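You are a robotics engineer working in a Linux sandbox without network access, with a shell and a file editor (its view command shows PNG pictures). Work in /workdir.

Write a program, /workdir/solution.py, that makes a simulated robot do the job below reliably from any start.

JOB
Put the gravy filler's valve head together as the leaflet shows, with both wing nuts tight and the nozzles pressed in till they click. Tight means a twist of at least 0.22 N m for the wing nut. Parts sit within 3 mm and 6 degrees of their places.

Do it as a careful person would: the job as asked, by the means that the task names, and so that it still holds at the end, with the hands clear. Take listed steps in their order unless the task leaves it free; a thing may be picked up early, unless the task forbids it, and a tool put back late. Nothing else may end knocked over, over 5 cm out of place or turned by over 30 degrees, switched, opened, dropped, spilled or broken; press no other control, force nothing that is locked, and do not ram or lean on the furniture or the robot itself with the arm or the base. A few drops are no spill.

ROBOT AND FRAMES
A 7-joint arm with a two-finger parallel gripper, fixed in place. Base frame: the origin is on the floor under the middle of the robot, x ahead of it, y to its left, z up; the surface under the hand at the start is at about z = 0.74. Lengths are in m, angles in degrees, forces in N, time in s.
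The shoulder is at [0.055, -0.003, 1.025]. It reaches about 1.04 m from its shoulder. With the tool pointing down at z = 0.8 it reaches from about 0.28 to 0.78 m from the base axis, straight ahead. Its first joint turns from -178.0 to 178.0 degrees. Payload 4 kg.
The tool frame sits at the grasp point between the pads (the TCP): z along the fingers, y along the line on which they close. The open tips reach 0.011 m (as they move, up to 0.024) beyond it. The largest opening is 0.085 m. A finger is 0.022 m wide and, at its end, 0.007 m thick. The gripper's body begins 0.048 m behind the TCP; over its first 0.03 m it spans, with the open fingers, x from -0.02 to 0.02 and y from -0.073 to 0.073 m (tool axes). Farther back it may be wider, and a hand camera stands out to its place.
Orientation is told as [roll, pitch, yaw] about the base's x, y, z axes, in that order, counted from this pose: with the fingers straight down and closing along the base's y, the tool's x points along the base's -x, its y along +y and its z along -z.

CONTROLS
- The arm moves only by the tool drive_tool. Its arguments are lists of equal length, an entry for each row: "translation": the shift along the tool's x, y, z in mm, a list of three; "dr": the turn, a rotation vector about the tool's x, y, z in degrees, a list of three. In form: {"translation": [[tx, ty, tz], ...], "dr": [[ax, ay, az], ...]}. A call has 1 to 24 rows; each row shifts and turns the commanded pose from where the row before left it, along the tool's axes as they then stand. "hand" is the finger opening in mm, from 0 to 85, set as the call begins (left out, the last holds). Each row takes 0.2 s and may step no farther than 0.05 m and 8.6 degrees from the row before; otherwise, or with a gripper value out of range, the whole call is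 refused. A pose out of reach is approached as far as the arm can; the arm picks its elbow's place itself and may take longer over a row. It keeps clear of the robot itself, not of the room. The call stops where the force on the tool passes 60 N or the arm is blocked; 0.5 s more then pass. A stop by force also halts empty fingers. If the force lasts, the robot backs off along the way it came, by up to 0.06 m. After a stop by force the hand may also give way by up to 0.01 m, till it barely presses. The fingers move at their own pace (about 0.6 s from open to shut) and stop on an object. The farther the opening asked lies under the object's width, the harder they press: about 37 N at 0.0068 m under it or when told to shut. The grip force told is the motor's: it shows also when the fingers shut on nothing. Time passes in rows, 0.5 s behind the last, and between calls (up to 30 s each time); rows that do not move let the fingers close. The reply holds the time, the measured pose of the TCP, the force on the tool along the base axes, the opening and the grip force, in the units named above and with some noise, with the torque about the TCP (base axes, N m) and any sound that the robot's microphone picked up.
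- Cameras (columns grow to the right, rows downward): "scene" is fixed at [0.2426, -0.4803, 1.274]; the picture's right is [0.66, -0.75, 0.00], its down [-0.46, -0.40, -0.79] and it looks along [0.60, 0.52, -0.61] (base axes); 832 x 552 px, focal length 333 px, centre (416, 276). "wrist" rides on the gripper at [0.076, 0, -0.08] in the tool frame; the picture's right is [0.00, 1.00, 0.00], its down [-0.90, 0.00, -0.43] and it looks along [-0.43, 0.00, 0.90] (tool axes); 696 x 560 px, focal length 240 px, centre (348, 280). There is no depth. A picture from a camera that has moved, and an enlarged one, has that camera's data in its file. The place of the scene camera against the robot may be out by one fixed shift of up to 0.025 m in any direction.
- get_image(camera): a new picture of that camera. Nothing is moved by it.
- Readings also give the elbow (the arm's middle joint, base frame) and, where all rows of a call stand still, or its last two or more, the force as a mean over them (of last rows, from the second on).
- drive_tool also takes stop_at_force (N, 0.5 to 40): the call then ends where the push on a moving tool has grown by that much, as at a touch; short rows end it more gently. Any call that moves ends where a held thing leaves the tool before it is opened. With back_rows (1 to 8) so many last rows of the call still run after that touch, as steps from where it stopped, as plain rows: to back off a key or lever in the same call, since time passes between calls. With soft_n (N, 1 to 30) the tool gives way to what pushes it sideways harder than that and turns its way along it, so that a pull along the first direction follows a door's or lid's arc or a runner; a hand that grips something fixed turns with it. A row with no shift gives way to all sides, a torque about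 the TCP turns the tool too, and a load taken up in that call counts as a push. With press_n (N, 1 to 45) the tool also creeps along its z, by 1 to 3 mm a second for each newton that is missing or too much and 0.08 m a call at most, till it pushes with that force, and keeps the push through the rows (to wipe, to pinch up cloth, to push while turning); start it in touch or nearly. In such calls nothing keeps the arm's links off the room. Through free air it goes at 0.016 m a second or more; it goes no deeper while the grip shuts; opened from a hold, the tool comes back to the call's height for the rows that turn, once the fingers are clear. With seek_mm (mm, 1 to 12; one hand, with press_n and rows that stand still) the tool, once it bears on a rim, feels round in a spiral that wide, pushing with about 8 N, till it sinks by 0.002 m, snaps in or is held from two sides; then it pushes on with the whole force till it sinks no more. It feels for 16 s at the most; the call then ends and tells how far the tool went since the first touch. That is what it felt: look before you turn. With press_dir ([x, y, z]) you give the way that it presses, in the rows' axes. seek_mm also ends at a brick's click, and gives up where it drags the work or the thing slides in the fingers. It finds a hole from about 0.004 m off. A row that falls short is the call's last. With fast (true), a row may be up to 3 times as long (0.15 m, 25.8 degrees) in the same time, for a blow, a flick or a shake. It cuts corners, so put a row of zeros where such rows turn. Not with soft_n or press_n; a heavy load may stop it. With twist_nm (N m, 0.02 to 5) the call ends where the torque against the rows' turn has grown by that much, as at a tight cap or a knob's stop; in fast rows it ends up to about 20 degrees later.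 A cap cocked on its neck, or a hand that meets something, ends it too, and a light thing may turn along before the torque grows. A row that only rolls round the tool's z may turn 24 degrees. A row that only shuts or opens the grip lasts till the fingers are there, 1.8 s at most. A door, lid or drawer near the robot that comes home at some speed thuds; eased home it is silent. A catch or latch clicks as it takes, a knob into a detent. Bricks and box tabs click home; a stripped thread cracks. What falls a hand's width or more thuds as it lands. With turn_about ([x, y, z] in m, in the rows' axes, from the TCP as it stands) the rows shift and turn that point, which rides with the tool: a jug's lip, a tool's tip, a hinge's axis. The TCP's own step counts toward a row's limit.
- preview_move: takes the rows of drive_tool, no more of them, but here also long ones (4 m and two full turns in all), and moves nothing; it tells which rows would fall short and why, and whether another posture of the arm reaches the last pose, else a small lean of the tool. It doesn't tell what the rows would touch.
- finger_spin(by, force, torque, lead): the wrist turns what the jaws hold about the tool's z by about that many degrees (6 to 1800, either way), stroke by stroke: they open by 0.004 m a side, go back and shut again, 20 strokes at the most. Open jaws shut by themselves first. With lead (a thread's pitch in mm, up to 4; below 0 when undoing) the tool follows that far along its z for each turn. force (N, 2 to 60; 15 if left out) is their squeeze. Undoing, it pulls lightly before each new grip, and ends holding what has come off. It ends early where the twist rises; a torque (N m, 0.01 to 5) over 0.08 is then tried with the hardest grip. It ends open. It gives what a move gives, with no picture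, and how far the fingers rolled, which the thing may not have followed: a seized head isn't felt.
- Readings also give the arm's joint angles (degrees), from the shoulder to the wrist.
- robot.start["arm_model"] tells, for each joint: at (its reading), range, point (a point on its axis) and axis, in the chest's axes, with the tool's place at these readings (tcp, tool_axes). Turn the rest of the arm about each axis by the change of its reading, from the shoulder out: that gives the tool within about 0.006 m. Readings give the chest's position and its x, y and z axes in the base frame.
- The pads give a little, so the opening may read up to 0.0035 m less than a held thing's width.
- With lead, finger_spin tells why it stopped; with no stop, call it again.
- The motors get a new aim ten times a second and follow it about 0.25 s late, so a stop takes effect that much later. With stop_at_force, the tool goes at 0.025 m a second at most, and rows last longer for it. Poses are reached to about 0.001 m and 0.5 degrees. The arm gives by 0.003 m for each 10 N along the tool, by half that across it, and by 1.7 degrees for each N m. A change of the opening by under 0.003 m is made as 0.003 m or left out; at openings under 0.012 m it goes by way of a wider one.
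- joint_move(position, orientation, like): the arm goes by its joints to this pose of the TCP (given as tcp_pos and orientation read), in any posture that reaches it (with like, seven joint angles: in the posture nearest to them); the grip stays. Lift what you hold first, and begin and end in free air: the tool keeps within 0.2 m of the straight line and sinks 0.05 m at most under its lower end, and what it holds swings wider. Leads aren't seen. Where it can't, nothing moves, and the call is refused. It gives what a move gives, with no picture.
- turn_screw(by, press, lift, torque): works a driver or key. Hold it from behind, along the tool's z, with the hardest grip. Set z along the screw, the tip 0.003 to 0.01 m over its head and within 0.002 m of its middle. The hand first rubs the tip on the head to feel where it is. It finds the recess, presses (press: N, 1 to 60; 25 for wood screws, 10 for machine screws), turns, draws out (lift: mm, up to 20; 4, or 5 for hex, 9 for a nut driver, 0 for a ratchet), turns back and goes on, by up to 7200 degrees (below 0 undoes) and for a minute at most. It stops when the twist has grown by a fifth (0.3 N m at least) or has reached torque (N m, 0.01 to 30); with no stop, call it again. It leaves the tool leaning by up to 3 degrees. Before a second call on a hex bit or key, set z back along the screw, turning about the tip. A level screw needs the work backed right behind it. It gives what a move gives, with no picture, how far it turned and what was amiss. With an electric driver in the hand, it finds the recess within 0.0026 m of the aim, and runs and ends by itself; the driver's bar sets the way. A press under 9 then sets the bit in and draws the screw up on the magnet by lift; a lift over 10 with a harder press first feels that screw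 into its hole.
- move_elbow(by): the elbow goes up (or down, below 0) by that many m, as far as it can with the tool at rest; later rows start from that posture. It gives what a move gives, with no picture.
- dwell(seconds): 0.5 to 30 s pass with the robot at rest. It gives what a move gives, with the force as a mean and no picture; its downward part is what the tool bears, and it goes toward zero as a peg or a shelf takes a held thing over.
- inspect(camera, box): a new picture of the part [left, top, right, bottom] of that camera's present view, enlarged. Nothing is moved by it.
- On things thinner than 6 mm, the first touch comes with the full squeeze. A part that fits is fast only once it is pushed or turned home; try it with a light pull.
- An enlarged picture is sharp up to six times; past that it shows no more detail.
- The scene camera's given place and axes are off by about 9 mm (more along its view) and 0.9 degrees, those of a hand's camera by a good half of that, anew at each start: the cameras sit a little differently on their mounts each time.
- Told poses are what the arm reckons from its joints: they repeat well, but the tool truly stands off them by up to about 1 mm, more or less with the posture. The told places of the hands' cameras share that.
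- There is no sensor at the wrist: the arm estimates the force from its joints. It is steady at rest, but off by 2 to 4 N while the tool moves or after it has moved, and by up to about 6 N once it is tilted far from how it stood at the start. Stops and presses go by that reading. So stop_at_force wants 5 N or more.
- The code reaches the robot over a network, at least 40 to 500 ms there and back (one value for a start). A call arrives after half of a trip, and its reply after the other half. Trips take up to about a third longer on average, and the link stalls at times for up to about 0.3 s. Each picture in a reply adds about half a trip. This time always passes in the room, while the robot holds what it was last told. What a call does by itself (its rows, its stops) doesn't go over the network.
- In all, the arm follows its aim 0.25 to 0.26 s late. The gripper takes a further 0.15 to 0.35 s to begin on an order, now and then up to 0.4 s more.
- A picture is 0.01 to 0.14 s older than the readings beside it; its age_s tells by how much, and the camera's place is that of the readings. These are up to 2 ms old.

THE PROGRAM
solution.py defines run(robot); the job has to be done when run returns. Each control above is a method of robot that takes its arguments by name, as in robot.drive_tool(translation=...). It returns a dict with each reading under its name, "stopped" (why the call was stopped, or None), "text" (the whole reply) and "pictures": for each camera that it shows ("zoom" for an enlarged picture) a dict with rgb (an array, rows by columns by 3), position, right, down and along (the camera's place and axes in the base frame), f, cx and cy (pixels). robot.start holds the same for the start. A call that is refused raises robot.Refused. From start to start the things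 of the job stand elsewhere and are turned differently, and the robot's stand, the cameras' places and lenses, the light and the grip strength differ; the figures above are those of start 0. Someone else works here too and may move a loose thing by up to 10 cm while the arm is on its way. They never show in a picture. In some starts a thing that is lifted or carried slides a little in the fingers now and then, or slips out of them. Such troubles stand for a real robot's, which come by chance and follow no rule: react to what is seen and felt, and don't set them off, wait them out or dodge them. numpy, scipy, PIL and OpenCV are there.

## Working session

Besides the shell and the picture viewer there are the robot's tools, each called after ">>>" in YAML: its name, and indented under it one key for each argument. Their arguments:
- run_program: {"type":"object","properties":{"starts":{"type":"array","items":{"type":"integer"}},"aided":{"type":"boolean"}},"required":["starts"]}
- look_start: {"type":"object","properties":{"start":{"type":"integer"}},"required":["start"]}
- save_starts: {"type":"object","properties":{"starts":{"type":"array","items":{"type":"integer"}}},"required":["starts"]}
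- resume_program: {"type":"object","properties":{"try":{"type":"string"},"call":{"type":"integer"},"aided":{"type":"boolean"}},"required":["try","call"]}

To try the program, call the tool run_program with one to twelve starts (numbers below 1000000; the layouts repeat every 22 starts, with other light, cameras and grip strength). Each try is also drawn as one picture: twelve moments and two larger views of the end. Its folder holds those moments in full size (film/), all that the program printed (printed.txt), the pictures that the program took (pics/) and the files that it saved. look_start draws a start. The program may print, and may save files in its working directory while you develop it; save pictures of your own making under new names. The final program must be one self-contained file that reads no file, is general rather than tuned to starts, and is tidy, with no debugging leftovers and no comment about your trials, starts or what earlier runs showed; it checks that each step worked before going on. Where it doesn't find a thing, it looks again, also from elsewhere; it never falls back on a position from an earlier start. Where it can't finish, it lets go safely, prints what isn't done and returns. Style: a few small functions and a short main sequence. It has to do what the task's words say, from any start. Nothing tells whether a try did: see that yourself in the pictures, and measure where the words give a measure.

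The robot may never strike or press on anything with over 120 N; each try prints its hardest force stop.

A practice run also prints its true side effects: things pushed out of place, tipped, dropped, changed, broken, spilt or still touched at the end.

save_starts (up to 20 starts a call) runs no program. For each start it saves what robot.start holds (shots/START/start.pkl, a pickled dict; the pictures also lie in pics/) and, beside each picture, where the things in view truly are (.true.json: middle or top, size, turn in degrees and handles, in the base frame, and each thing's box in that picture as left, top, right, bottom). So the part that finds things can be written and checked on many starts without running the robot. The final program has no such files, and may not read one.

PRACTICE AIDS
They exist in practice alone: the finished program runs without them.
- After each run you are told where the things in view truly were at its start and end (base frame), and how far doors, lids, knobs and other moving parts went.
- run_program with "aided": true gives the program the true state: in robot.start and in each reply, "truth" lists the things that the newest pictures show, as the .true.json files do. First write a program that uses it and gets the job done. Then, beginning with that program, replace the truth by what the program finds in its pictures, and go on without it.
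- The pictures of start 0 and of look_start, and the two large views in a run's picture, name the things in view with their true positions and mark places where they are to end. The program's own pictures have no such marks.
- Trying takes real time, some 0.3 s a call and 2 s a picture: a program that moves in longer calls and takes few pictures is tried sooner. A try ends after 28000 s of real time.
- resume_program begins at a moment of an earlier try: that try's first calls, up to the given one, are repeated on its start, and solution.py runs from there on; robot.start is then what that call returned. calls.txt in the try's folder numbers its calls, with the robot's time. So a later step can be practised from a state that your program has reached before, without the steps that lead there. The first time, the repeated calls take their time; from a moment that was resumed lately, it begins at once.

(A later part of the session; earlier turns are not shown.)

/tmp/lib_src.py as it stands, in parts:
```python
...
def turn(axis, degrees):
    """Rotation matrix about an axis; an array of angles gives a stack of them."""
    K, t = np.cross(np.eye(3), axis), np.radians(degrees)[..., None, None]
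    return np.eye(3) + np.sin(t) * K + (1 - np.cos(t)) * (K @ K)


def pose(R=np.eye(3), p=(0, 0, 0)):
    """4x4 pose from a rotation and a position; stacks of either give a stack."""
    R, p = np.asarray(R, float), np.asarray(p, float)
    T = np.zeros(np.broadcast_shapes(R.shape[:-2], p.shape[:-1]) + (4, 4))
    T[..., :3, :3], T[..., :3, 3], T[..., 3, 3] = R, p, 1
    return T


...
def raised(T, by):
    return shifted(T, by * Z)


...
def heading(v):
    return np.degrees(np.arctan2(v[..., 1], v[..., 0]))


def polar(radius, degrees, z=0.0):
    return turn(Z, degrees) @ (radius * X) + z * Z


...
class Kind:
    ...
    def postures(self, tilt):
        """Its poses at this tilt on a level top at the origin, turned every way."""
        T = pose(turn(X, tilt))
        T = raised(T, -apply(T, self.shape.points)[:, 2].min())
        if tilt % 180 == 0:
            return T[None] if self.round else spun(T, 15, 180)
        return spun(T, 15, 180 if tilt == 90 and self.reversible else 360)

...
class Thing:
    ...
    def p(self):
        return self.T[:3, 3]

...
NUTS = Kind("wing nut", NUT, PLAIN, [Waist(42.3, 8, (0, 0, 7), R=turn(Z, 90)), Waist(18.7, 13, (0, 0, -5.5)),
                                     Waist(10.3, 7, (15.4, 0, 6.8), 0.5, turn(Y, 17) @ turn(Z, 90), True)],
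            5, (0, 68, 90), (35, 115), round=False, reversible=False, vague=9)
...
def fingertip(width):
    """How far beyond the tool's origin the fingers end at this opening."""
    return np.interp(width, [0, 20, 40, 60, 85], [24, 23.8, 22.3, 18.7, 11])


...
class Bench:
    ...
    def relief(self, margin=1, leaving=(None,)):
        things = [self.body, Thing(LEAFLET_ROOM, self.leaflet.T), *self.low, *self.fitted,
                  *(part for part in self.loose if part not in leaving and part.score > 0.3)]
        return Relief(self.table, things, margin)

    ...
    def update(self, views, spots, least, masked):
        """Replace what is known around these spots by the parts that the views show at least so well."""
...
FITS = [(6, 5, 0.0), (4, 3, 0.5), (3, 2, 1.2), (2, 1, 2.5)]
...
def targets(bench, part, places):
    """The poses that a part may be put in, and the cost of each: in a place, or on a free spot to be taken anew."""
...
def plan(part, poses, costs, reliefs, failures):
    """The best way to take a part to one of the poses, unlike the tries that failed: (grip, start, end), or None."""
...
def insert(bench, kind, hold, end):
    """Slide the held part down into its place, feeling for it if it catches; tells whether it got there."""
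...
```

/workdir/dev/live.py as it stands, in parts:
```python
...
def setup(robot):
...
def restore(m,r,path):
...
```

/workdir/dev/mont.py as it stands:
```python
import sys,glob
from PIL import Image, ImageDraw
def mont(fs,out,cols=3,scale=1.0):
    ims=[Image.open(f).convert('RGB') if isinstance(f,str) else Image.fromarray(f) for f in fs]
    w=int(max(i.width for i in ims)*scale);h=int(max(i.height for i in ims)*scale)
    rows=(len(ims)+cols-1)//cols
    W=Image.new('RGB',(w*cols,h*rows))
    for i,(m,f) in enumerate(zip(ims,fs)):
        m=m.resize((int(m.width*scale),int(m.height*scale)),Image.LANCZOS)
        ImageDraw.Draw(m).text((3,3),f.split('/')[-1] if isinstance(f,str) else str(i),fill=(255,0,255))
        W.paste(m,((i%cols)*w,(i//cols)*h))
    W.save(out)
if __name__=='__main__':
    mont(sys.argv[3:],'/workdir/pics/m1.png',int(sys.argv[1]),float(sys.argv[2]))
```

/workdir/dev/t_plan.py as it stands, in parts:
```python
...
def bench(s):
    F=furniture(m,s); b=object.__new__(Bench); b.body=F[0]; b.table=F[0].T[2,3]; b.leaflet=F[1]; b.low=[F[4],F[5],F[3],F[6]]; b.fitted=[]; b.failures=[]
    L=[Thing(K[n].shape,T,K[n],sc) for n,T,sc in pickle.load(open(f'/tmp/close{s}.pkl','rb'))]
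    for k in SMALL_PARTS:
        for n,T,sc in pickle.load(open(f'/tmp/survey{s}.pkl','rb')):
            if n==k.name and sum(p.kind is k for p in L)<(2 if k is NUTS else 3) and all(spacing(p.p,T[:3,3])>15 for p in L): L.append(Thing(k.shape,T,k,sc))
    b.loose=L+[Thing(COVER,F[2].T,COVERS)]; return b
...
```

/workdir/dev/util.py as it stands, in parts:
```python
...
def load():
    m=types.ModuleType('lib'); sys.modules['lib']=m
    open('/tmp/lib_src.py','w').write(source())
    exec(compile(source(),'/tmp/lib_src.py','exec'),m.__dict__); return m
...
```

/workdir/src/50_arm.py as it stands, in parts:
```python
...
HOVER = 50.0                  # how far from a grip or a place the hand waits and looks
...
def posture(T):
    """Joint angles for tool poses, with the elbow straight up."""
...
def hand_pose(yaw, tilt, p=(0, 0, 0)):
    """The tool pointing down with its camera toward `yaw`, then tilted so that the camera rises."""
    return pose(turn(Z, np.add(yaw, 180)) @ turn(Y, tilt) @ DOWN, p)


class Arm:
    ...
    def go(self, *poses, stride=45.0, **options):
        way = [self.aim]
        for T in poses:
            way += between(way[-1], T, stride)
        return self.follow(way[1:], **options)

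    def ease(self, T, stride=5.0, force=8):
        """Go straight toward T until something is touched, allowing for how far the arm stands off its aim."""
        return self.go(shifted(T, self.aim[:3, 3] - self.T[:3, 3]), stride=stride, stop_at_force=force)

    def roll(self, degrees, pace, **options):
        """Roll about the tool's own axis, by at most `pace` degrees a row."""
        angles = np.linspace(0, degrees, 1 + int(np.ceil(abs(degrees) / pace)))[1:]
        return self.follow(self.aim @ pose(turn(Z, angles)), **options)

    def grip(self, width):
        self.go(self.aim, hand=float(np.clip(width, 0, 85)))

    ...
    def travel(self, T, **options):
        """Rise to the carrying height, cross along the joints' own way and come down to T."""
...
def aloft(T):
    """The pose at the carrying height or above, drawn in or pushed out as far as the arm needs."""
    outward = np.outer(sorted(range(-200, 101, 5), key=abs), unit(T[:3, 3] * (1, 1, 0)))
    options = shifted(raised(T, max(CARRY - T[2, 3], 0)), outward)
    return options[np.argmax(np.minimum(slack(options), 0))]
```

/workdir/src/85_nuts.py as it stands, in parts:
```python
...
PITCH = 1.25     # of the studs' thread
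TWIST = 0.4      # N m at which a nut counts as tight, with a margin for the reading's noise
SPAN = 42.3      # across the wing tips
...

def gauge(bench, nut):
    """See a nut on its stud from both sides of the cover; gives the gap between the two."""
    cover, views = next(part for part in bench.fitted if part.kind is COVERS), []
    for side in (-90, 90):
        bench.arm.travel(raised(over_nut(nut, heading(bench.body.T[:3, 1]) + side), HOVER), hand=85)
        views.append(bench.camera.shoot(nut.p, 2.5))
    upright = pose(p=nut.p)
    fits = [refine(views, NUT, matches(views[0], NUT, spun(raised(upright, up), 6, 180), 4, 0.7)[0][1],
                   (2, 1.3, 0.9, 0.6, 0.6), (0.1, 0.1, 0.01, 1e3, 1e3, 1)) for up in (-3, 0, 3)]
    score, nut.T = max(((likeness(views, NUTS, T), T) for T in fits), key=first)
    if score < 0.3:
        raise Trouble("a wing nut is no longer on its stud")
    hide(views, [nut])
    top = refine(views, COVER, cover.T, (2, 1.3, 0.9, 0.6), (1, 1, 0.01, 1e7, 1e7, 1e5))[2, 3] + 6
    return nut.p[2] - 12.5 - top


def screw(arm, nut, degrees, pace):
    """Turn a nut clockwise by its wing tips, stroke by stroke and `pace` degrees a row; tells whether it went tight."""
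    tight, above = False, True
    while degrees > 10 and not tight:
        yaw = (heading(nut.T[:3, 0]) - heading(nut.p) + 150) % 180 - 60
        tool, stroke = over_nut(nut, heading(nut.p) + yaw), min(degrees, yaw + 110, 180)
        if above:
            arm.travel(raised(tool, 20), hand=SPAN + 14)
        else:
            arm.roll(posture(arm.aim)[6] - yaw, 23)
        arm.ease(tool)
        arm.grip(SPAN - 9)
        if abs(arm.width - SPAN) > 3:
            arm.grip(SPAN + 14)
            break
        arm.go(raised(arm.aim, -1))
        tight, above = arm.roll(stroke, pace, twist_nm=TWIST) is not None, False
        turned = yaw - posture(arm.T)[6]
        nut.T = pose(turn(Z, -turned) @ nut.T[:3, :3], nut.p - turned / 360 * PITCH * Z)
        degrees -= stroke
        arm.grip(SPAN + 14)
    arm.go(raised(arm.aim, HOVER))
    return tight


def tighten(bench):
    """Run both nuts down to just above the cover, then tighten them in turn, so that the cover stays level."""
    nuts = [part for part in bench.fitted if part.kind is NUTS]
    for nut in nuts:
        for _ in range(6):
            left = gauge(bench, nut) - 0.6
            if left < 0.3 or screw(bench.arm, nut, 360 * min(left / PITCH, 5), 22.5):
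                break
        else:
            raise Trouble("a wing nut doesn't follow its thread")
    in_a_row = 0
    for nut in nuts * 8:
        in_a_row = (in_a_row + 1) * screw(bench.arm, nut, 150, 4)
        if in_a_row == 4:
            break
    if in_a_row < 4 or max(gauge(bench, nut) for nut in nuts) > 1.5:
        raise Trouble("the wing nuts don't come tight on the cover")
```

```bash
cd /workdir && for s in 0 1 3 9 10 11; do echo == $s; sed '/FIND wing/,$d' runs/020_start$s/log.txt | grep -E "False|None|DRAG|STOP|sweep|jump|SEEK|set down" | cut -c1-110 | tr '\n' ';' | cut -c1-900; echo; done
```

```text
== 0
c1  jump;

== 1
c1  jump;

== 3
c1  jump;c151  take False agree 0.06 moved [0.0, -0.0, 0.0] w 42.4;c186  sweep [95, -30, 15];c189  sweep [-95, -30, 15];c192  sweep [-95, 130, 15];c195  sweep [95, 130, 15];c198  sweep [-95, -190, 15];c201  sweep [95, -190, 15];c204  sweep [-285, -30, 15];c207  sweep [285, -30, 15];c210  sweep [-95, 290, 15];c213  sweep [95, 290, 15];c216  sweep [-285, 130, 15];c219  sweep [285, 130, 15];c222  sweep [-285, -190, 15];c225  sweep [285, -190, 15];c228  sweep [-285, 290, 15];c231  sweep [285, 290, 15];c234  sweep [-475, -30, 15];c238  sweep [475, -30, 15];c241  sweep [-475, 130, 15];

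== 9
c1  jump;c160  set down;c208  set down;c349  take False agree 0.71 moved [-0.01, 0.11, -0.01] w 29.2;c383  sweep [-95, -30, 15];c386  sweep [95, -30, 15];c389  sweep [95, 130, 15];c392  sweep [-95, 130, 15];c401  sweep [-95, -190, 15];c404  sweep [95, -190, 15];c407  sweep [-285, -30, 15];c410  sweep [285, -30, 15];c413  sweep [-95, 290, 15];c416  sweep [95, 290, 15];c419  sweep [-285, 130, 15];c491  set down;

== 10
c1  jump;c263  set down;c385  insert False [1.0, -1.1, 17.5] [1.7, 0.6, -1.1] ;c393  set down;

== 11
c1  jump;c327  take False agree 0.03 moved [-0.0, -0.0, 0.0] w 29.2;c336  sweep [-95, -30, 15];c339  sweep [95, -30, 15];c342  sweep [-95, 130, 15];c345  sweep [95, 130, 15];c348  sweep [-95, -190, 15];c351  sweep [95, -190, 15];c354  sweep [285, -30, 15];c357  sweep [-285, -30, 15];c360  sweep [-95, 290, 15];c363  sweep [95, 290, 15];c366  sweep [-285, 130, 15];
```

```bash
cd /workdir && sed -n '508,566p' runs/020_start1/trace.txt | grep -E "twist|stop" | cut -c1-400 | cut -d' ' -f1,3,5- | head -30; echo; sed -n '684,760p' runs/020_start1/trace.txt | grep -E "twist|'hand': 33" | cut -c1-330 | cut -d' ' -f1,3,5-
```

```text
512 t1078 {'translation': 4, 'stop_at_force': 8} p[550.2, 205.8, 883.5] o[-0.2, 0.1, -89.1] F[0.9, 0.5, 1.2] M[-0.03, -0.13, 0.1] w56.5 g0.0 q[6, 42, -29, 82, 22, 62, 52] 
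515 t1085 {'translation': 8, 'twist_nm': 0.4} p[550.6, 205.8, 883.4] o[-0.2, -0.1, 90.8] F[3.7, 3.3, 2.2] M[-0.2, -0.27, -0.01] w42.5 g36.3 q[56, 52, 65, 84, -48, 74, -76] 
518 t1090 {'translation': 1, 'stop_at_force': 8} p[549.1, 206.4, 883.0] o[0.1, -0.1, -91.1] F[1.4, 0.1, 0.7] M[0.08, 0.09, -0.21] w56.2 g0.0 q[-9, 57, -68, 81, 54, 77, 28] 
521 t1097 {'translation': 8, 'twist_nm': 0.4} p[550.7, 205.5, 882.9] o[-0.3, -0.1, 90.5] F[2.9, 0.2, 2.3] M[-0.08, -0.37, -0.08] w42.5 g29.8 q[56, 52, 65, 84, -48, 74, -76] 
524 t1103 {'translation': 1, 'stop_at_force': 8} p[550.0, 206.4, 881.8] o[0.1, 0.1, -91.5] F[0.8, 2.5, 0.6] M[-0.33, 0.03, -0.04] w56.2 g0.0 q[-9, 57, -68, 81, 54, 77, 27] 
527 t1110 {'translation': 8, 'twist_nm': 0.4} p[550.7, 206.0, 881.8] o[-0.4, 0.0, 90.6] F[3.3, -1.3, -0.3] M[-0.07, -0.07, 0.0] w42.5 g29.2 q[56, 52, 65, 84, -48, 74, -76] 
530 t1116 {'translation': 1, 'stop_at_force': 8} p[550.0, 205.6, 881.4] o[-0.1, 0.0, -91.5] F[-0.4, 0.3, 2.1] M[-0.03, -0.11, -0.01] w56.2 g0.1 q[-9, 58, -69, 81, 54, 77, 27] 
533 t1123 {'translation': 8, 'twist_nm': 0.4} p[550.7, 205.7, 880.9] o[-0.3, -0.1, 90.5] F[4.3, 0.5, 1.3] M[-0.05, 0.2, -0.13] w42.5 g36.7 q[56, 52, 65, 84, -48, 74, -76] 
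536 t1129 {'translation': 1, 'stop_at_force': 8} p[549.5, 206.5, 880.5] o[0.1, 0.0, -91.7] F[1.7, 1.0, 2.6] M[-0.09, 0.15, -0.06] w56.2 g0.2 q[-9, 58, -69, 81, 54, 77, 27] 
539 t1134 {'translation': 8, 'twist_nm': 0.4} p[550.7, 205.2, 880.2] o[-0.4, 0.1, 90.5] F[-1.2, -3.1, 2.4] M[0.06, -0.38, -0.07] w42.5 g30.1 q[56, 52, 65, 84, -48, 74, -76] 
542 t1140 {'translation': 1, 'stop_at_force': 8} p[548.9, 207.0, 879.9] o[0.1, -0.1, -91.7] F[1.1, 0.2, 1.4] M[-0.02, 0.02, -0.08] w56.2 g0.1 q[-9, 58, -68, 81, 54, 77, 27] 
545 t1146 {'translation': 8, 'twist_nm': 0.4} p[550.9, 204.9, 880.0] o[-0.4, -0.2, 90.4] F[2.0, -0.5, 2.6] M[-0.04, -0.31, -0.04] w42.5 g36.5 q[56, 52, 65, 85, -48, 74, -76] 
548 t1152 {'translation': 1, 'stop_at_force': 8} p[549.0, 207.4, 879.5] o[0.1, -0.1, -91.5] F[0.6, 1.3, -1.0] M[-0.17, -0.06, -0.12] w56.9 g0.0 q[-9, 58, -68, 81, 54, 77, 27] 
551 t1158 {'translation': 8, 'twist_nm': 0.4} p[550.8, 204.7, 879.7] o[-0.4, 0.0, 90.4] F[4.4, -2.0, 2.0] M[-0.04, -0.16, 0.01] w42.5 g35.6 q[56, 52, 65, 85, -48, 74, -76] 
554 t1166 {'translation': 1, 'stop_at_force': 8} p[550.2, 206.4, 878.8] o[-0.1, 0.0, -91.7] F[1.3, 0.4, 1.5] M[-0.05, 0.1, -0.06] w56.9 g0.0 q[-9, 58, -68, 81, 54, 77, 27] 
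557 t1172 {'translation': 8, 'twist_nm': 0.4} p[550.6, 205.4, 878.7] o[-0.5, 0.0, 90.0] F[-0.4, -3.9, 2.0] M[-0.03, -0.17, -0.03] w42.1 g36.1 q[56, 52, 65, 85, -48, 74, -76] 
560 t1178 {'translation': 1, 'stop_at_force': 8} p[549.9, 206.0, 878.9] o[0.3, 0.0, -92.3] F[0.4, -0.7, 0.8] M[0.13, -0.1, 0.0] w56.5 g0.1 q[-9, 58, -68, 82, 54, 76, 26] 
563 t1183 {'translation': 8, 'twist_nm': 0.4} p[549.4, 205.2, 876.4] o[0.0, -0.2, -146.3] F[0.6, 0.2, 1.0] M[-0.14, 0.05, 0.04] w32.4 g0.1 q[6, 43, -30, 82, 22, 61, -6] stopped in row 3: the held thing left the tool; the commanded pose is now the measured one

687 t1426 {'translation': 1, 'hand': 33.3} p[550.3, 206.0, 878.2] o[-0.2, -0.2, -148.3] F[1.3, 2.0, 0.1] M[-0.29, 0.11, 0.17] w32.8 g0.1 q[21, 39, -2, 82, 1, 59, 8] 
693 t1436 {'translation': 1, 'hand': 33.3} p[550.5, -6.7, 875.9] o[-0.2, 0.0, -171.0] F[0.7, 0.3, 1.9] M[-0.15, -0.08, 0.16] w42.5 g29.3 q[1, 34, 4, 92, -3, 54, 12] 
695 t1442 {'translation': 24, 'twist_nm': 0.4} p[550.6, -6.6, 875.5] o[-0.1, 0.0, 93.6] F[1.4, -0.3, 3.5] M[-0.11, 0.04, 0.04] w42.5 g30.0 q[17, 36, 29, 93, -20, 56, -68] 
696 t1444 {'translation': 6, 'twist_nm': 0.4} p[550.6, -6.6, 875.4] o[-0.1, -0.1, 69.4] F[1.5, 1.4, 4.2] M[-0.05, 0.34, 0.04] w42.5 g29.1 q[21, 37, 35, 93, -25, 57, -88] 
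700 t1452 {'translation': 1, 'hand': 33.3} p[550.3, -5.9, 875.8] o[0.1, -0.1, -110.3] F[-0.4, 0.7, 1.3] M[-0.01, -0.06, -0.07] w42.5 g28.7 q[-36, 53, -66, 91, 50, 71, 30] 
702 t1456 {'translation': 8, 'twist_nm': 0.4} p[550.6, -6.1, 875.7] o[0.0, 0.0, -140.6] F[0.8, -0.4, 4.2] M[0.15, 0.07, -0.01] w42.5 g29.6 q[-33, 49, -59, 91, 45, 67, 4] 
708 t1466 {'translation': 1, 'hand': 33.3} p[550.1, 205.0, 877.4] o[-0.1, -0.1, -148.4] F[0.6, -0.3, 1.2] M[0.08, -0.05, 0.01] w33.1 g0.0 q[-5, 51, -54, 81, 42, 69, -22] 
714 t1475 {'translation': 1, 'hand': 33.3} p[550.7, -6.0, 875.7] o[-0.5, -0.1, -140.4] F[-0.4, 2.4, 0.4] M[0.09, -0.01, -0.03] w42.5 g29.7 q[-33, 49, -59, 90, 44, 67, 4] 
716 t1483 {'translation': 24, 'twist_nm': 0.4} p[551.0, -6.7, 875.3] o[0.1, -0.1, 136.8] F[-1.1, 1.8, -0.4] M[-0.04, -0.3, -0.06] w42.5 g29.7 q[-24, 41, -39, 91, 29, 59, -66] stopped in row 22: the torque grew by the amount asked; the commanded pose is now the measured one
722 t1494 {'translation': 1, 'hand': 33.3} p[549.3, 205.5, 877.6] o[0.0, -0.1, -148.5] F[0.5, 0.1, 1.1] M[0.01, -0.15, 0.0] w33.1 g0.1 q[-5, 50, -54, 82, 42, 69, -22] 
728 t1505 {'translation': 1, 'hand': 33.3} p[549.8, -5.8, 875.6] o[0.1, -0.1, 137.0] F[0.0, 0.8, 1.4] M[-0.2, -0.25, 0.0] w42.5 g29.4 q[-24, 41, -39, 91, 29, 59, -66] 
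730 t1507 {'translation': 17, 'twist_nm': 0.4} p[549.8, -5.8, 875.5] o[0.1, -0.1, 134.1] F[-0.2, 1.5, 0.9] M[-0.13, -0.24, -0.2] w42.5 g29.3 q[-24, 40, -38, 91, 28, 58, -68] stopped in row 3: the torque grew by the amount asked; the commanded pose is now the measured one
736 t1518 {'translation': 1, 'hand': 33.3} p[549.7, 205.9, 877.8] o[0.1, -0.1, -148.3] F[0.4, 0.6, 1.2] M[-0.1, -0.06, -0.06] w33.1 g0.0 q[-5, 50, -53, 82, 42, 69, -22] 
742 t1529 {'translation': 1, 'hand': 33.3} p[550.6, -6.6, 876.6] o[0.0, -0.1, 134.6] F[1.9, 1.1, 1.1] M[-0.08, 0.08, -0.05] w42.5 g29.3 q[-24, 40, -38, 91, 28, 58, -68] 
744 t1535 {'translation': 17, 'twist_nm': 0.4} p[550.2, -7.0, 875.0] o[0.1, -0.1, 83.8] F[0.9, 0.8, 0.7] M[0.05, 0.08, -0.14] w33.1 g0.1 q[-16, 37, -24, 91, 17, 55, -110] stopped in row 14: the held thing left the tool; the commanded pose is now the measured one
750 t1549 {'translation': 1, 'hand': 33.3} p[549.6, 206.6, 877.2] o[0.1, -0.1, -148.6] F[1.1, 0.1, -0.5] M[0.19, 0.12, -0.14] w33.1 g0.0 q[-4, 50, -53, 82, 41, 69, -22] 
756 t1559 {'translation': 1, 'hand': 33.3} p[550.7, -6.3, 875.0] o[0.0, 0.2, -95.9] F[-2.0, 1.6, 1.6] M[-0.27, -0.37, -0.02] w33.1 g0.0 q[-36, 54, -67, 90, 51, 72, 44] 
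```

```bash
cd /workdir && ls runs/020_start0/state* | tr '\n' ' ' | sed 's/runs.020_start0.//g'; cat > dev/off.py <<'EOF'
import sys; sys.path.insert(0,'/workdir/dev')
from util import *
import live
m=load(); globals().update({k:v for k,v in m.__dict__.items() if not k.startswith('__')})
def state(path):
    st=pickle.load(open('/workdir/shots/0/start.pkl','rb'))
    return live.restore(m,types.SimpleNamespace(start=st),'/workdir/runs/'+path+'.pkl')
EOF
cat > /tmp/t.py <<'EOF'
exec(open('/workdir/dev/off.py').read())
b=state('020_start0/state538'); part=[p for p in b.loose if p.kind is NUTS][0]
print(part.T.round(2), heading(part.T[:3,2])-heading(part.p))
places=[b.body.T@pose(p=(-106,0,121))]
rel=[b.relief(mg,[part]) for _,mg,_ in FITS]
T,E=targets(b,part,places)
for spot in (part.p*(1,1,0)+b.table*Z, polar(540,-30,b.table),polar(600,-50,b.table),polar(480,-30,b.table),polar(440,0,b.table)):
  out=[]
  for yaw in range(0,360,30):
    part.T=pose(turn(Z,heading(spot)+90+yaw),spot)@NUTS.postures(90)[0]
    t=time.time(); r=plan(part,T[E==0],E[E==0],rel,[]); out.append(f"{yaw}:{'-' if r is None else round(r[1].cost+r[2].cost,1)}")
  print(spot.round(),' '.join(out),round(time.time()-t,1))
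EOF
OMP_NUM_THREADS=1 python /tmp/t.py
```

```text
state115.pkl state140.pkl state165.pkl state190.pkl state216.pkl state242.pkl state268.pkl state294.pkl state320.pkl state345.pkl state371.pkl state396.pkl state422.pkl state450.pkl state474.pkl state496.pkl state517.pkl state538.pkl state560.pkl state582.pkl state603.pkl state624.pkl state645.pkl state666.pkl state688.pkl state710.pkl state731.pkl state752.pkl state773.pkl state794.pkl state815.pkl state836.pkl state857.pkl state879.pkl [[ -0.99  -0.     0.16 419.99]
 [ -0.16  -0.    -0.99 340.15]
 [  0.    -1.     0.   749.8 ]
 [  0.     0.     0.     1.  ]] -120.0
[420. 340. 740.] 0:2.3 30:2.3 60:2.3 90:2.3 120:2.3 150:2.3 180:- 210:2.7 240:2.3 270:2.3 300:2.3 330:2.3 0.1
[ 468. -270.  740.] 0:- 30:- 60:- 90:- 120:- 150:- 180:- 210:- 240:- 270:- 300:- 330:- 0.2
[ 386. -460.  740.] 0:3.8 30:2.6 60:2.3 90:2.3 120:2.3 150:2.3 180:- 210:2.3 240:2.3 270:2.3 300:2.3 330:2.9 0.1
[ 416. -240.  740.] 0:4.0 30:2.3 60:4.0 90:- 120:- 150:6.1 180:- 210:2.9 240:2.3 270:4.4 300:- 330:- 0.2
[440.   0. 740.] 0:- 30:- 60:- 90:4.0 120:4.1 150:- 180:- 210:- 240:- 270:- 300:- 330:- 0.2
```

```bash
cd /workdir && grep -E "^c3(4|5|6|7|8|9)[0-9] " runs/020_start9/log.txt | grep -v sweep | cut -c1-130; grep -A3 "c419" runs/020_start9/log.txt| cut -c1-130; sed -n '344,351p' runs/020_start9/trace.txt | cut -d' ' -f1,3,5- | cut -c1-330; echo; grep -E "^c(37|38|39|40|41)[0-9] " runs/020_start10/log.txt | cut -c1-130;  sed -n '382,386p' runs/020_start10/trace.txt | cut -d' ' -f1,3,5- | cut -c1-330
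```

```text
c340 FIND spring [670.0, 349.0, 770.0] t 0 s 0.71 true[-1.0, 0.1, 0.5] t0 1s
c340  plan w 17.4 tilts 0 0 open 29.4 29.4 cost 0.82 0.0 to [601.0, 6.0, 815.0] 0 1s
c349  take False agree 0.71 moved [-0.01, 0.11, -0.01] w 29.2
c355 FIND spring [527.0, 132.0, 752.0] t 0 s 0.72 true[-0.7, -0.2, 0.5] t0 1s
c355  plan w 17.4 tilts 0 0 open 29.4 29.4 cost 0.82 0.0 to [601.0, 6.0, 815.0] 0 1s
c363  take True agree 0.65 moved [0.01, -0.06, -0.0] w 18.0
c367  hand True agree 0.72 d [-0.4, -0.1, -0.2] pitch -3.5 true [0.6, -0.5, -0.3]
c369  insert True [-0.3, -0.2, 0.3] [1.4, 1.2, 4.7] 
c374  placed True agree 0.55 [0.1, -0.1, -0.0] true[-0.6, 1.1, 0.3] t0
c419  sweep [-285, 130, 15]
c425 FIND spring [660.0, 294.0, 770.0] t 0 s 0.71 true[-0.3, 0.2, 0.5] t0 26s
c425  plan w 17.4 tilts 0 0 open 29.4 29.4 cost 0.82 0.0 to [601.0, -106.0, 815.0] 0 1s
c433  take True agree 0.59 moved [-0.02, 0.0, 0.0] w 17.3
344 inspect 'wrist', 'box': [284.26, 216.15, 425.91, 330.12]} 
345 t664 {'translation': 8, 'stop_at_force': 8} p[669.5, 349.6, 809.5] o[0.2, 0.1, -134.8] F[0.4, -0.1, 1.3] M[0.12, -0.03, 0.11] w29.5 g0.0 q[28, 69, -9, 31, 9, 80, 13] 
346 t666 {'translation': 5, 'stop_at_force': 8} p[669.9, 349.0, 796.8] o[0.1, 0.1, -134.8] F[-0.3, 0.1, -0.3] M[-0.05, 0.0, 0.25] w29.5 g0.0 q[28, 70, -9, 32, 9, 78, 13] 
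347 t667 {'translation': 1, 'hand': 8.4} p[669.9, 349.0, 797.0] o[0.1, 0.1, -134.8] F[-0.2, 0.0, -0.3] M[-0.04, 0.02, 0.25] w9.2 g0.1 q[28, 70, -9, 32, 9, 78, 13] 
348 t668 {'translation': 1, 'hand': 29.4} p[669.9, 349.0, 796.9] o[0.1, 0.1, -134.8] F[-0.2, 0.0, -0.2] M[-0.02, 0.02, 0.24] w29.2 g0.1 q[28, 70, -9, 32, 9, 78, 13] 
349 t669 {'translation': 2} p[669.6, 349.4, 848.3] o[0.2, 0.2, -134.8] F[0.4, 1.3, -0.2] M[-0.14, 0.05, 0.1] w29.2 g0.1 q[28, 68, -9, 28, 8, 85, 13] 
350 t672 {'translation': 13, 'hand': 85} p[475.2, 51.2, 942.4] o[0.0, 4.7, -166.2] F[1.6, 0.0, -0.3] M[0.18, 0.33, 0.06] w85.1 g0.1 q[2, 18, -6, 105, 2, 52, 6] 
351 t674 {'seconds': 0.8} p[475.6, 51.7, 942.2] o[0.1, 4.5, -166.2] F[1.3, 0.2, -0.2] M[0.14, 0.27, 0.06] w85.1 g0.1 q[2, 19, -6, 105, 2, 52, 5] 

c370 FIND sight tube [651.0, -122.0, 760.0] t 90 s 0.58 true[1.3, -1.0, -0.4] t90 3s
c370  plan w 40 tilts 33 60 open 52 48 cost 1.42 1.5 to [549.0, 56.0, 805.0] 0 1s
c378  take True agree 0.52 moved [0.17, -0.0, -0.01] w 39.6
c383  hand True agree 0.35 d [5.0, -0.1, -3.9] pitch -1.1 true [-0.4, 0.4, 1.4]
c385  insert False [1.0, -1.1, 17.5] [1.7, 0.6, -1.1] 
c393  set down
c399 FIND sight tube [411.0, 334.0, 760.0] t 90 s 0.74 true[1.7, 0.3, -0.4] t90 2s
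c399  plan w 40 tilts 45 45 open 52 52 cost 0.94 0.56 to [549.0, -56.0, 805.0] 0 0s
c407  take True agree 0.43 moved [0.15, 0.06, 0.02] w 39.2
c412  hand True agree 0.48 d [-0.0, -0.1, 0.1] pitch 0.2 true [0.3, -1.2, 0.4]
c414  insert True [0.8, 0.5, -0.1] [-0.9, 0.0, 2.0] 
c419  placed True agree 0.54 [0.8, -0.2, -0.0] 
382 t679 {'seconds': 0.8} p[544.4, 74.6, 868.7] o[0.0, -59.8, -75.0] F[1.3, -0.5, -0.4] M[-0.02, 0.44, -0.02] w39.6 g31.3 q[51, 55, 21, 89, 41, 69, 44] 
383 inspect 'wrist', 'box': [197.79, 203.85, 500.5, 447.41]} 
384 t682 {'translation': 7, 'stop_at_force': 8} p[546.3, 69.0, 840.9] o[0.1, -58.7, -75.1] F[1.5, 0.9, 2.5] M[-0.15, 0.42, -0.07] w39.6 g31.5 q[50, 57, 21, 90, 41, 66, 43] 
385 t683 {'translation': 14, 'stop_at_force': 6} p[546.8, 67.4, 839.4] o[-0.1, -58.7, -75.1] F[1.7, 0.6, -1.1] M[-0.14, 0.4, -0.1] w39.6 g32.1 q[50, 58, 21, 90, 41, 66, 43] stopped in row 5: the force on the tool changed by as much as was asked; the commanded pose now lies on the row's line, as far along as the tool got
386 t689 {'translation': 24} p[453.8, 290.6, 931.3] o[26.0, 26.5, 169.4] F[-0.5, -2.0, -0.6] M[0.28, 0.08, 0.16] w39.6 g30.9 q[80, 45, 44, 83, 7, 69, -64] 
```

```bash
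cd /workdir && python - <<'EOF'
import re,glob,numpy as np
for f in sorted(glob.glob('runs/020_*/log.txt')):
    name=''
    for l in open(f):
        if 'FIND' in l: name=l.split('FIND')[1].split('[')[0].strip()
        if ' hand ' in l:
            v=[np.array(eval(x)) for x in re.findall(r'\[[^\]]*\]',l)]; ag=float(l.split('agree')[1].split()[0]); pit=float(l.split('pitch')[1].split()[0])
            if ag<0.45 or abs(v[0]).max()>1 or (len(v[1]) and abs(v[1]).max()>1.8) or abs(pit)>3: print(f[5:16],name,l.strip())
        if ' placed ' in l and float(l.split('agree')[1].split()[0])<0.45: print(f[5:16],name,l.strip())
EOF
```

```text
020_start0/ spring c313  hand True agree 0.73 d [-0.2, 0.0, -0.1] pitch -4.8 true [-0.2, -0.1, -0.8]
020_start0/ sight tube c422  placed True agree 0.43 [0.6, 0.6, -0.0] true[1.1, 0.9, 0.1] t0
020_start1/ spring c336  hand True agree 0.67 d [-0.1, -0.1, -0.0] pitch -3.2 true [-0.5, -0.5, -0.8]
020_start1/ sight tube c363  hand True agree 0.38 d [0.4, -0.1, 0.2] pitch -2.4 true [0.6, -0.8, -0.1]
020_start1/ sight tube c370  placed True agree 0.36 [0.5, -0.1, 0.1] true[0.7, 0.1, 0.7] t0
020_start10 poppet c216  placed True agree 0.38 [0.1, -0.5, 0.0] true[1.0, -1.4, -0.4] t0
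020_start10 sight tube c383  hand True agree 0.35 d [5.0, -0.1, -3.9] pitch -1.1 true [-0.4, 0.4, 1.4]
020_start10 sight tube c438  hand True agree 0.34 d [-0.1, -0.1, 0.3] pitch 0.3 true []
020_start11 spring c284  hand True agree 0.75 d [-0.3, 0.1, -0.2] pitch -4.6 true [-0.3, 0.8, -0.7]
020_start11 sight tube c437  hand True agree 0.44 d [-0.3, 0.4, -0.1] pitch 0.3 true [1.4, 0.9, -1.5]
020_start3/ spring c359  hand True agree 0.74 d [-0.1, 0.1, -0.0] pitch -4.0 true [0.4, 0.1, -0.0]
020_start3/ spring c385  hand True agree 0.73 d [0.3, 0.1, 0.2] pitch -4.0 true [0.3, -0.0, 0.6]
020_start3/ sight tube c443  placed True agree 0.38 [0.5, 0.0, 0.0] true[1.0, 0.4, 0.0] t0
020_start9/ spring c327  hand True agree 0.86 d [0.1, 0.0, 0.1] pitch -3.3 true [0.2, -0.7, -0.7]
020_start9/ spring c367  hand True agree 0.72 d [-0.4, -0.1, -0.2] pitch -3.5 true [0.6, -0.5, -0.3]
020_start9/ spring c437  hand True agree 0.69 d [-0.2, 0.1, -0.1] pitch -3.1 true [-0.1, -0.4, -0.7]
020_start9/ sight tube c510  hand True agree 0.43 d [0.2, -0.0, -0.1] pitch -0.0 true [0.6, 0.1, -0.5]
020_start9/ cover c563  hand True agree 0.72 d [-0.4, -0.2, 1.2] pitch -0.4 true [-0.4, -1.0, 2.0]
```

```bash
cd /workdir && python - <<'EOF'
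def sub(f,a,b,n=1):
    s=open(f).read(); assert s.count(a)>=1,(f,a); open(f,'w').write(s.replace(a,b,n))
def cut(f,a,b,new):
    s=open(f).read(); i=s.index(a); j=s.index(b,i) if b else len(s); open(f,'w').write(s[:i]+new+s[j:])
cut('src/85_nuts.py','SPAN =','def gauge','''HUB, SPAN = 18.7, 56.0   # across a nut's hub, and an opening that clears its wings


def over_nut(nut, yaw):
    """The tool pointing down with its camera toward `yaw` and its fingertips beside a nut's hub."""
    return hand_pose(yaw, 0, nut.p + (fingertip(HUB) - 8) * Z)


''')
cut('src/85_nuts.py','def screw','def tighten','''def screw(arm, nut, degrees, pace):
    """Turn a nut clockwise with its wings between the fingers, `pace` degrees a row; tells whether it went tight."""
    stop = None
    arm.travel(raised(over_nut(nut, heading(nut.p) + wrist_for(nut)), 30), hand=SPAN)
    while degrees > 10 and not stop:
        wrist = wrist_for(nut)
        stroke = min(degrees, wrist + 110, 180)
        arm.roll(posture(arm.aim)[6] - wrist, 23)
        arm.ease(over_nut(nut, heading(nut.p) + wrist))
        arm.grip(HUB - 10)
        arm.go(raised(arm.aim, -1))
        stop = arm.roll(stroke, pace, twist_nm=TWIST)
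        turned = wrist - posture(arm.T)[6]
        nut.T = pose(turn(Z, -turned) @ nut.T[:3, :3], nut.p - turned / 360 * PITCH * Z)
        degrees -= stroke
        arm.grip(SPAN)
    arm.go(raised(arm.aim, HOVER))
    return "torque" in str(stop)


''')
sub('src/85_nuts.py','def gauge','''def wrist_for(nut):
    """The last joint's angle that lines the pads up with a nut's wings and leaves room for a stroke."""
    return (heading(nut.T[:3, 0]) - heading(nut.p) + 60) % 180 - 60


def gauge''')
sub('src/85_nuts.py','screw(bench.arm, nut, 150, 4)','screw(bench.arm, nut, 120, 5)')
sub('src/85_nuts.py',', HOVER), hand=85)',', HOVER + 6), hand=85)')
sub('src/50_arm.py','''1 + int(np.ceil(abs(degrees) / pace)))[1:]''','''2 + int(abs(degrees) / (pace + 0.01)))[1:]''')
EOF
cat > solution.py <<'EOF'
import sys; sys.path.insert(0,'/workdir/dev')
from live import setup,restore
def run(robot):
    m,r=setup(robot); b=restore(m,r,'/workdir/runs/020_start1/state502.pkl'); r.n0=502
    m.tighten(b)
    m.fit(b,*m.STEPS[6])
    b.arm.travel(m.aloft(b.arm.aim))
EOF
sed -n 500,504p runs/020_start1/calls.txt | cut -c1-100
```

```text
500 1054.7 s drive_tool
501 1056.5 s dwell
502 1056.9 s inspect
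503 1060.2 s drive_tool
504 1061.8 s dwell
```

>>> resume_program:
  try: "runs/020_start1"
  call: 502
  aided: true

```text
start 1: the program ran to its end; ended at 2042 s after 445 calls; force stops 0; side effects: none; picture: runs/021_start1/film.png
truly, at the start (base frame, m): valve seat middle [0.77, 0.398, 0.751], turned 96.0 degrees; valve seat middle [0.528, 0.274, 0.751], turned -129.0 degrees; valve seat middle [0.473, 0.135, 0.751], turned -153.0 degrees; poppet middle [0.404, 0.571, 0.759], turned -166.0 degrees; poppet middle [0.419, 0.179, 0.759], turned -41.0 degrees; poppet middle [0.741, 0.239, 0.759], turned -16.0 degrees; spring middle [0.661, 0.536, 0.753], turned -17.0 degrees; spring middle [0.65, 0.303, 0.771], turned 32.0 degrees; spring middle [0.548, 0.357, 0.771], turned 162.0 degrees; sight tube middle [0.634, -0.05, 0.76], turned -117.0 degrees; sight tube middle [0.661, -0.158, 0.783], turned -116.0 degrees; sight tube middle [0.62, -0.228, 0.783], turned 98.0 degrees; head cover middle [0.7, 0.085, 0.758], turned 82.0 degrees; wing nut middle [0.463, -0.17, 0.749], turned 25.0 degrees; wing nut middle [0.557, -0.337, 0.767], turned -9.0 degrees; nozzle middle [0.354, -0.23, 0.752], turned -35.0 degrees
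truly, at the end (base frame, m): head cover middle [0.551, 0.099, 0.835], turned 90.0 degrees; wing nut middle [0.55, -0.006, 0.853], turned -51.0 degrees; wing nut middle [0.55, 0.206, 0.853], turned 123.0 degrees; nozzle middle [0.551, 0.155, 0.853], turned -90.0 degrees; nozzle middle [0.551, 0.099, 0.853], turned -18.0 degrees; nozzle middle [0.551, 0.043, 0.853], turned -106.0 degrees; cover rest middle [0.675, 0.1, 0.746], turned -90.0 degrees; drying board middle [0.643, -0.219, 0.749], turned -86.0 degrees; leaflet middle [0.885, 0.142, 0.873], turned -94.0 degrees; drying board middle [0.63, 0.4, 0.749], turned -90.0 degrees
```

```bash
cd /workdir; cut -c1-150 runs/021_start1/log.txt; grep -E "twist|press_n|click|crack|heard|sound" runs/021_start1/trace.txt | grep -E "stopped|press_n|click|crack" | cut -d' ' -f1,3,5- | sed 's/; the commanded.*one//' | cut -c1-420
```

```text
c7  gauge 8.08 at [550.1, 206.2, 121.9] yaw 1 true[-0.1, -0.2, -0.6] t0 true[0.8, -0.9, 0.2] t0
c76  screw 1800 False yaw 157
c85  gauge 1.39 at [550.2, 206.2, 115.3] yaw 2 true[-0.2, -0.2, -0.0] t0 true[0.8, -0.9, 0.2] t0
c100  screw 227 False yaw 131
c109  gauge 0.63 at [550.2, 206.0, 114.5] yaw 136 true[-0.2, -0.0, -0.2] t0 true[0.8, -0.9, 0.2] t0
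c117  gauge 7.55 at [550.0, -6.1, 121.6] yaw 3 true[-0.0, 0.1, -0.3] t0 true[0.8, -0.9, 0.2] t0
c186  screw 1800 False yaw 2
c195  gauge 1.27 at [550.2, -6.1, 115.3] yaw 24 true[-0.2, 0.1, -0.0] t0 true[0.8, -0.9, 0.2] t0
c210  screw 192 False yaw 12
c219  gauge 0.59 at [550.0, -6.1, 114.3] yaw 13 true[0.0, 0.1, -0.0] t0 true[0.8, -0.9, 0.2] t0
c228  screw 120 False yaw 14
c237  screw 120 False yaw 74
c246  screw 120 True yaw 98
c256  screw 120 False yaw 134
c265  screw 120 True yaw 93
c274  screw 120 True yaw 107
c284  screw 120 True yaw 92
c293  screw 120 True yaw 101
c303  gauge 0.13 at [550.2, 206.1, 114.0] yaw 123 true[-0.2, -0.1, -0.8] t0 true[0.8, -0.9, 0.2] t0
c313  gauge 0.09 at [550.2, -6.1, 113.9] yaw 129 true[-0.2, 0.1, -0.6] t0 true[0.8, -0.9, 0.2] t0
c319 FIND nozzle [354.0, -230.0, 752.0] t 90 s 0.75 true[-0.3, 0.3, -0.2] t90 2s
c319  plan w 25 tilts 30 60 open 37 37 cost 1.46 1.0 to [550.0, 156.0, 853.0] 0 2s
c327  take True agree 0.5 moved [-0.08, 0.03, 0.02] w 24.8
c331  hand True agree 0.82 d [-0.1, -0.1, 0.0] pitch 0.1 true [-0.8, -0.6, -0.1]
c334  insert True [1.0, -0.9, -0.4] [-0.5, -2.1, 1.7] SEEK
c339  placed True agree 0.83 [0.4, 0.3, 0.0] true[0.7, -0.9, 0.2] t0
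c345 FIND nozzle [779.0, -302.0, 752.0] t 90 s 0.7 true[-228.2, 456.7, 100.8] t0 5s
c345  plan w 44 tilts 15 0 open 56 56 cost 2.84 5.0 to [440.0, -300.0, 752.0] 90 2s
c353  take True agree 0.45 moved [0.0, 0.22, 0.01] w 43.9
c361  set down
c367 FIND nozzle [427.0, -289.0, 752.0] t 90 s 0.79 true[124.3, 444.3, 100.8] t0 2s
c367  plan w 25 tilts 30 60 open 37 37 cost 1.46 1.0 to [550.0, 100.0, 853.0] 0 2s
c375  take True agree 0.81 moved [-0.07, 0.27, -0.0] w 24.8
c380  hand True agree 0.79 d [-0.1, -0.0, -0.0] pitch -0.1 true [19.7, 26.2, 65.5]
c383  insert False [1.2, -0.4, 3.9] [-0.2, -0.8, 8.3] SEEK
c391  set down
c397 FIND nozzle [440.0, -300.0, 752.0] t 90 s 0.77 true[110.7, 454.8, 100.8] t0 2s
c397  plan w 25 tilts 30 60 open 37 37 cost 1.46 1.0 to [550.0, 100.0, 853.0] 0 2s
c405  take True agree 0.73 moved [-0.22, 0.36, -0.0] w 24.5
c410  hand True agree 0.83 d [-0.4, -0.1, -0.1] pitch -0.0 true [18.4, 25.7, 64.3]
c413  insert True [1.4, -0.6, -2.8] [0.8, -1.2, 0.8] SEEK
c418  placed True agree 0.66 [0.9, -0.1, 0.3] true[0.8, 55.1, 0.2] t0
c424 FIND nozzle [463.0, -66.0, 752.0] t 90 s 0.77 true[87.6, 221.5, 100.8] t0 4s
c424  plan w 25 tilts 30 60 open 37 31 cost 2.28 2.2 to [550.0, 44.0, 853.0] 0 1s
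c432  take True agree 0.79 moved [0.09, -0.01, 0.02] w 24.8
c436  hand True agree 0.81 d [-0.3, -0.1, -0.2] pitch -0.2 true [10.0, -26.6, 117.2]
c439  insert True [1.3, -0.3, -0.4] [0.2, -0.8, 2.3] SEEK
c444  placed True agree 0.8 [0.8, 0.1, 0.0] true[0.8, 111.1, 0.2] t0
244 t1560 {'translation': 21, 'twist_nm': 0.4} p[550.3, 207.0, 869.6] o[-0.2, 0.0, 100.8] F[1.7, 1.0, 1.4] M[-0.01, 0.1, 0.11] w18.0 g33.5 q[30, 40, 12, 84, -9, 57, -95] stopped in row 20: the torque grew by the amount asked
263 t1604 {'translation': 24, 'twist_nm': 0.4} p[550.6, 205.8, 869.5] o[0.2, -0.1, -84.1] F[0.6, 1.0, 0.0] M[-0.23, -0.22, 0.01] w18.0 g27.4 q[8, 42, -26, 83, 20, 59, 58] stopped in row 3: the torque grew by the amount asked
272 t1622 {'translation': 13, 'twist_nm': 0.4} p[550.2, -5.9, 869.0] o[-0.2, -0.2, 106.3] F[0.9, -0.3, 0.7] M[0.03, -0.09, 0.08] w18.0 g27.7 q[9, 35, 16, 93, -12, 53, -63] stopped in row 7: the torque grew by the amount asked
282 t1642 {'translation': 24, 'twist_nm': 0.4} p[550.5, 206.1, 869.4] o[0.1, 0.1, -86.0] F[1.6, -1.2, 1.9] M[0.2, 0.08, 0.2] w18.4 g34.9 q[9, 42, -24, 83, 18, 59, 57] stopped in row 2: the torque grew by the amount asked
291 t1657 {'translation': 24, 'twist_nm': 0.4} p[550.4, -6.4, 869.4] o[0.2, 0.0, -78.9] F[3.4, 0.7, 0.5] M[-0.2, 0.26, 0.19] w18.0 g28.1 q[-17, 38, -25, 92, 19, 54, 86] stopped in row 3: the torque grew by the amount asked
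334 t1761 {'translation': 1, 'press_n': 34, 'seek_mm': 4, 'press_dir': [-0.87, 0.0, 0.5]} p[551.4, 138.5, 862.7] o[2.1, 64.3, -86.9] F[-0.5, -2.1, 1.7] M[-0.13, -0.13, 0.01] w24.8 g36.4 q[-43, 69, -50, 91, -21, 52, 119] the tool went since the first touch: [0.0003, -0.0011, -0.0071] | heard: snap | stopped in row 1: it sank and bears again, or is held from two sides
383 t1893 {'translation': 1, 'press_n': 34, 'seek_mm': 4, 'press_dir': [0.87, 0.0, 0.49]} p[543.9, 86.1, 868.3] o[-1.0, -61.2, 61.7] F[-0.2, -0.8, 8.3] M[0.28, -0.09, 0.26] w24.5 g36.4 q[-30, 46, -10, 119, -85, 54, -17] the tool went since the first touch: [0.0004, 0.0002, -0.0018]
413 t1974 {'translation': 1, 'press_n': 34, 'seek_mm': 4, 'press_dir': [0.86, 0.0, 0.5]} p[543.1, 83.8, 859.9] o[-0.7, -69.6, 61.8] F[0.8, -1.2, 0.8] M[-0.06, -0.13, 0.42] w24.5 g35.6 q[-36, 54, -13, 118, -86, 60, -9] the tool went since the first touch: [-0.0003, -0.0016, -0.0108] | heard: snap | stopped in row 1: it sank and bears again, or is held from two sides
439 t2034 {'translation': 1, 'press_n': 34, 'seek_mm': 4, 'press_dir': [-0.87, 0.0, 0.5]} p[547.5, 27.3, 863.1] o[0.0, 62.9, -103.9] F[0.2, -0.8, 2.3] M[0.06, -0.22, 0.43] w24.8 g29.7 q[-59, 66, -50, 98, -22, 47, 120] the tool went since the first touch: [0.0003, -0.0006, -0.0091] | heard: snap | stopped in row 1: it sank and bears again, or is held from two sides
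```

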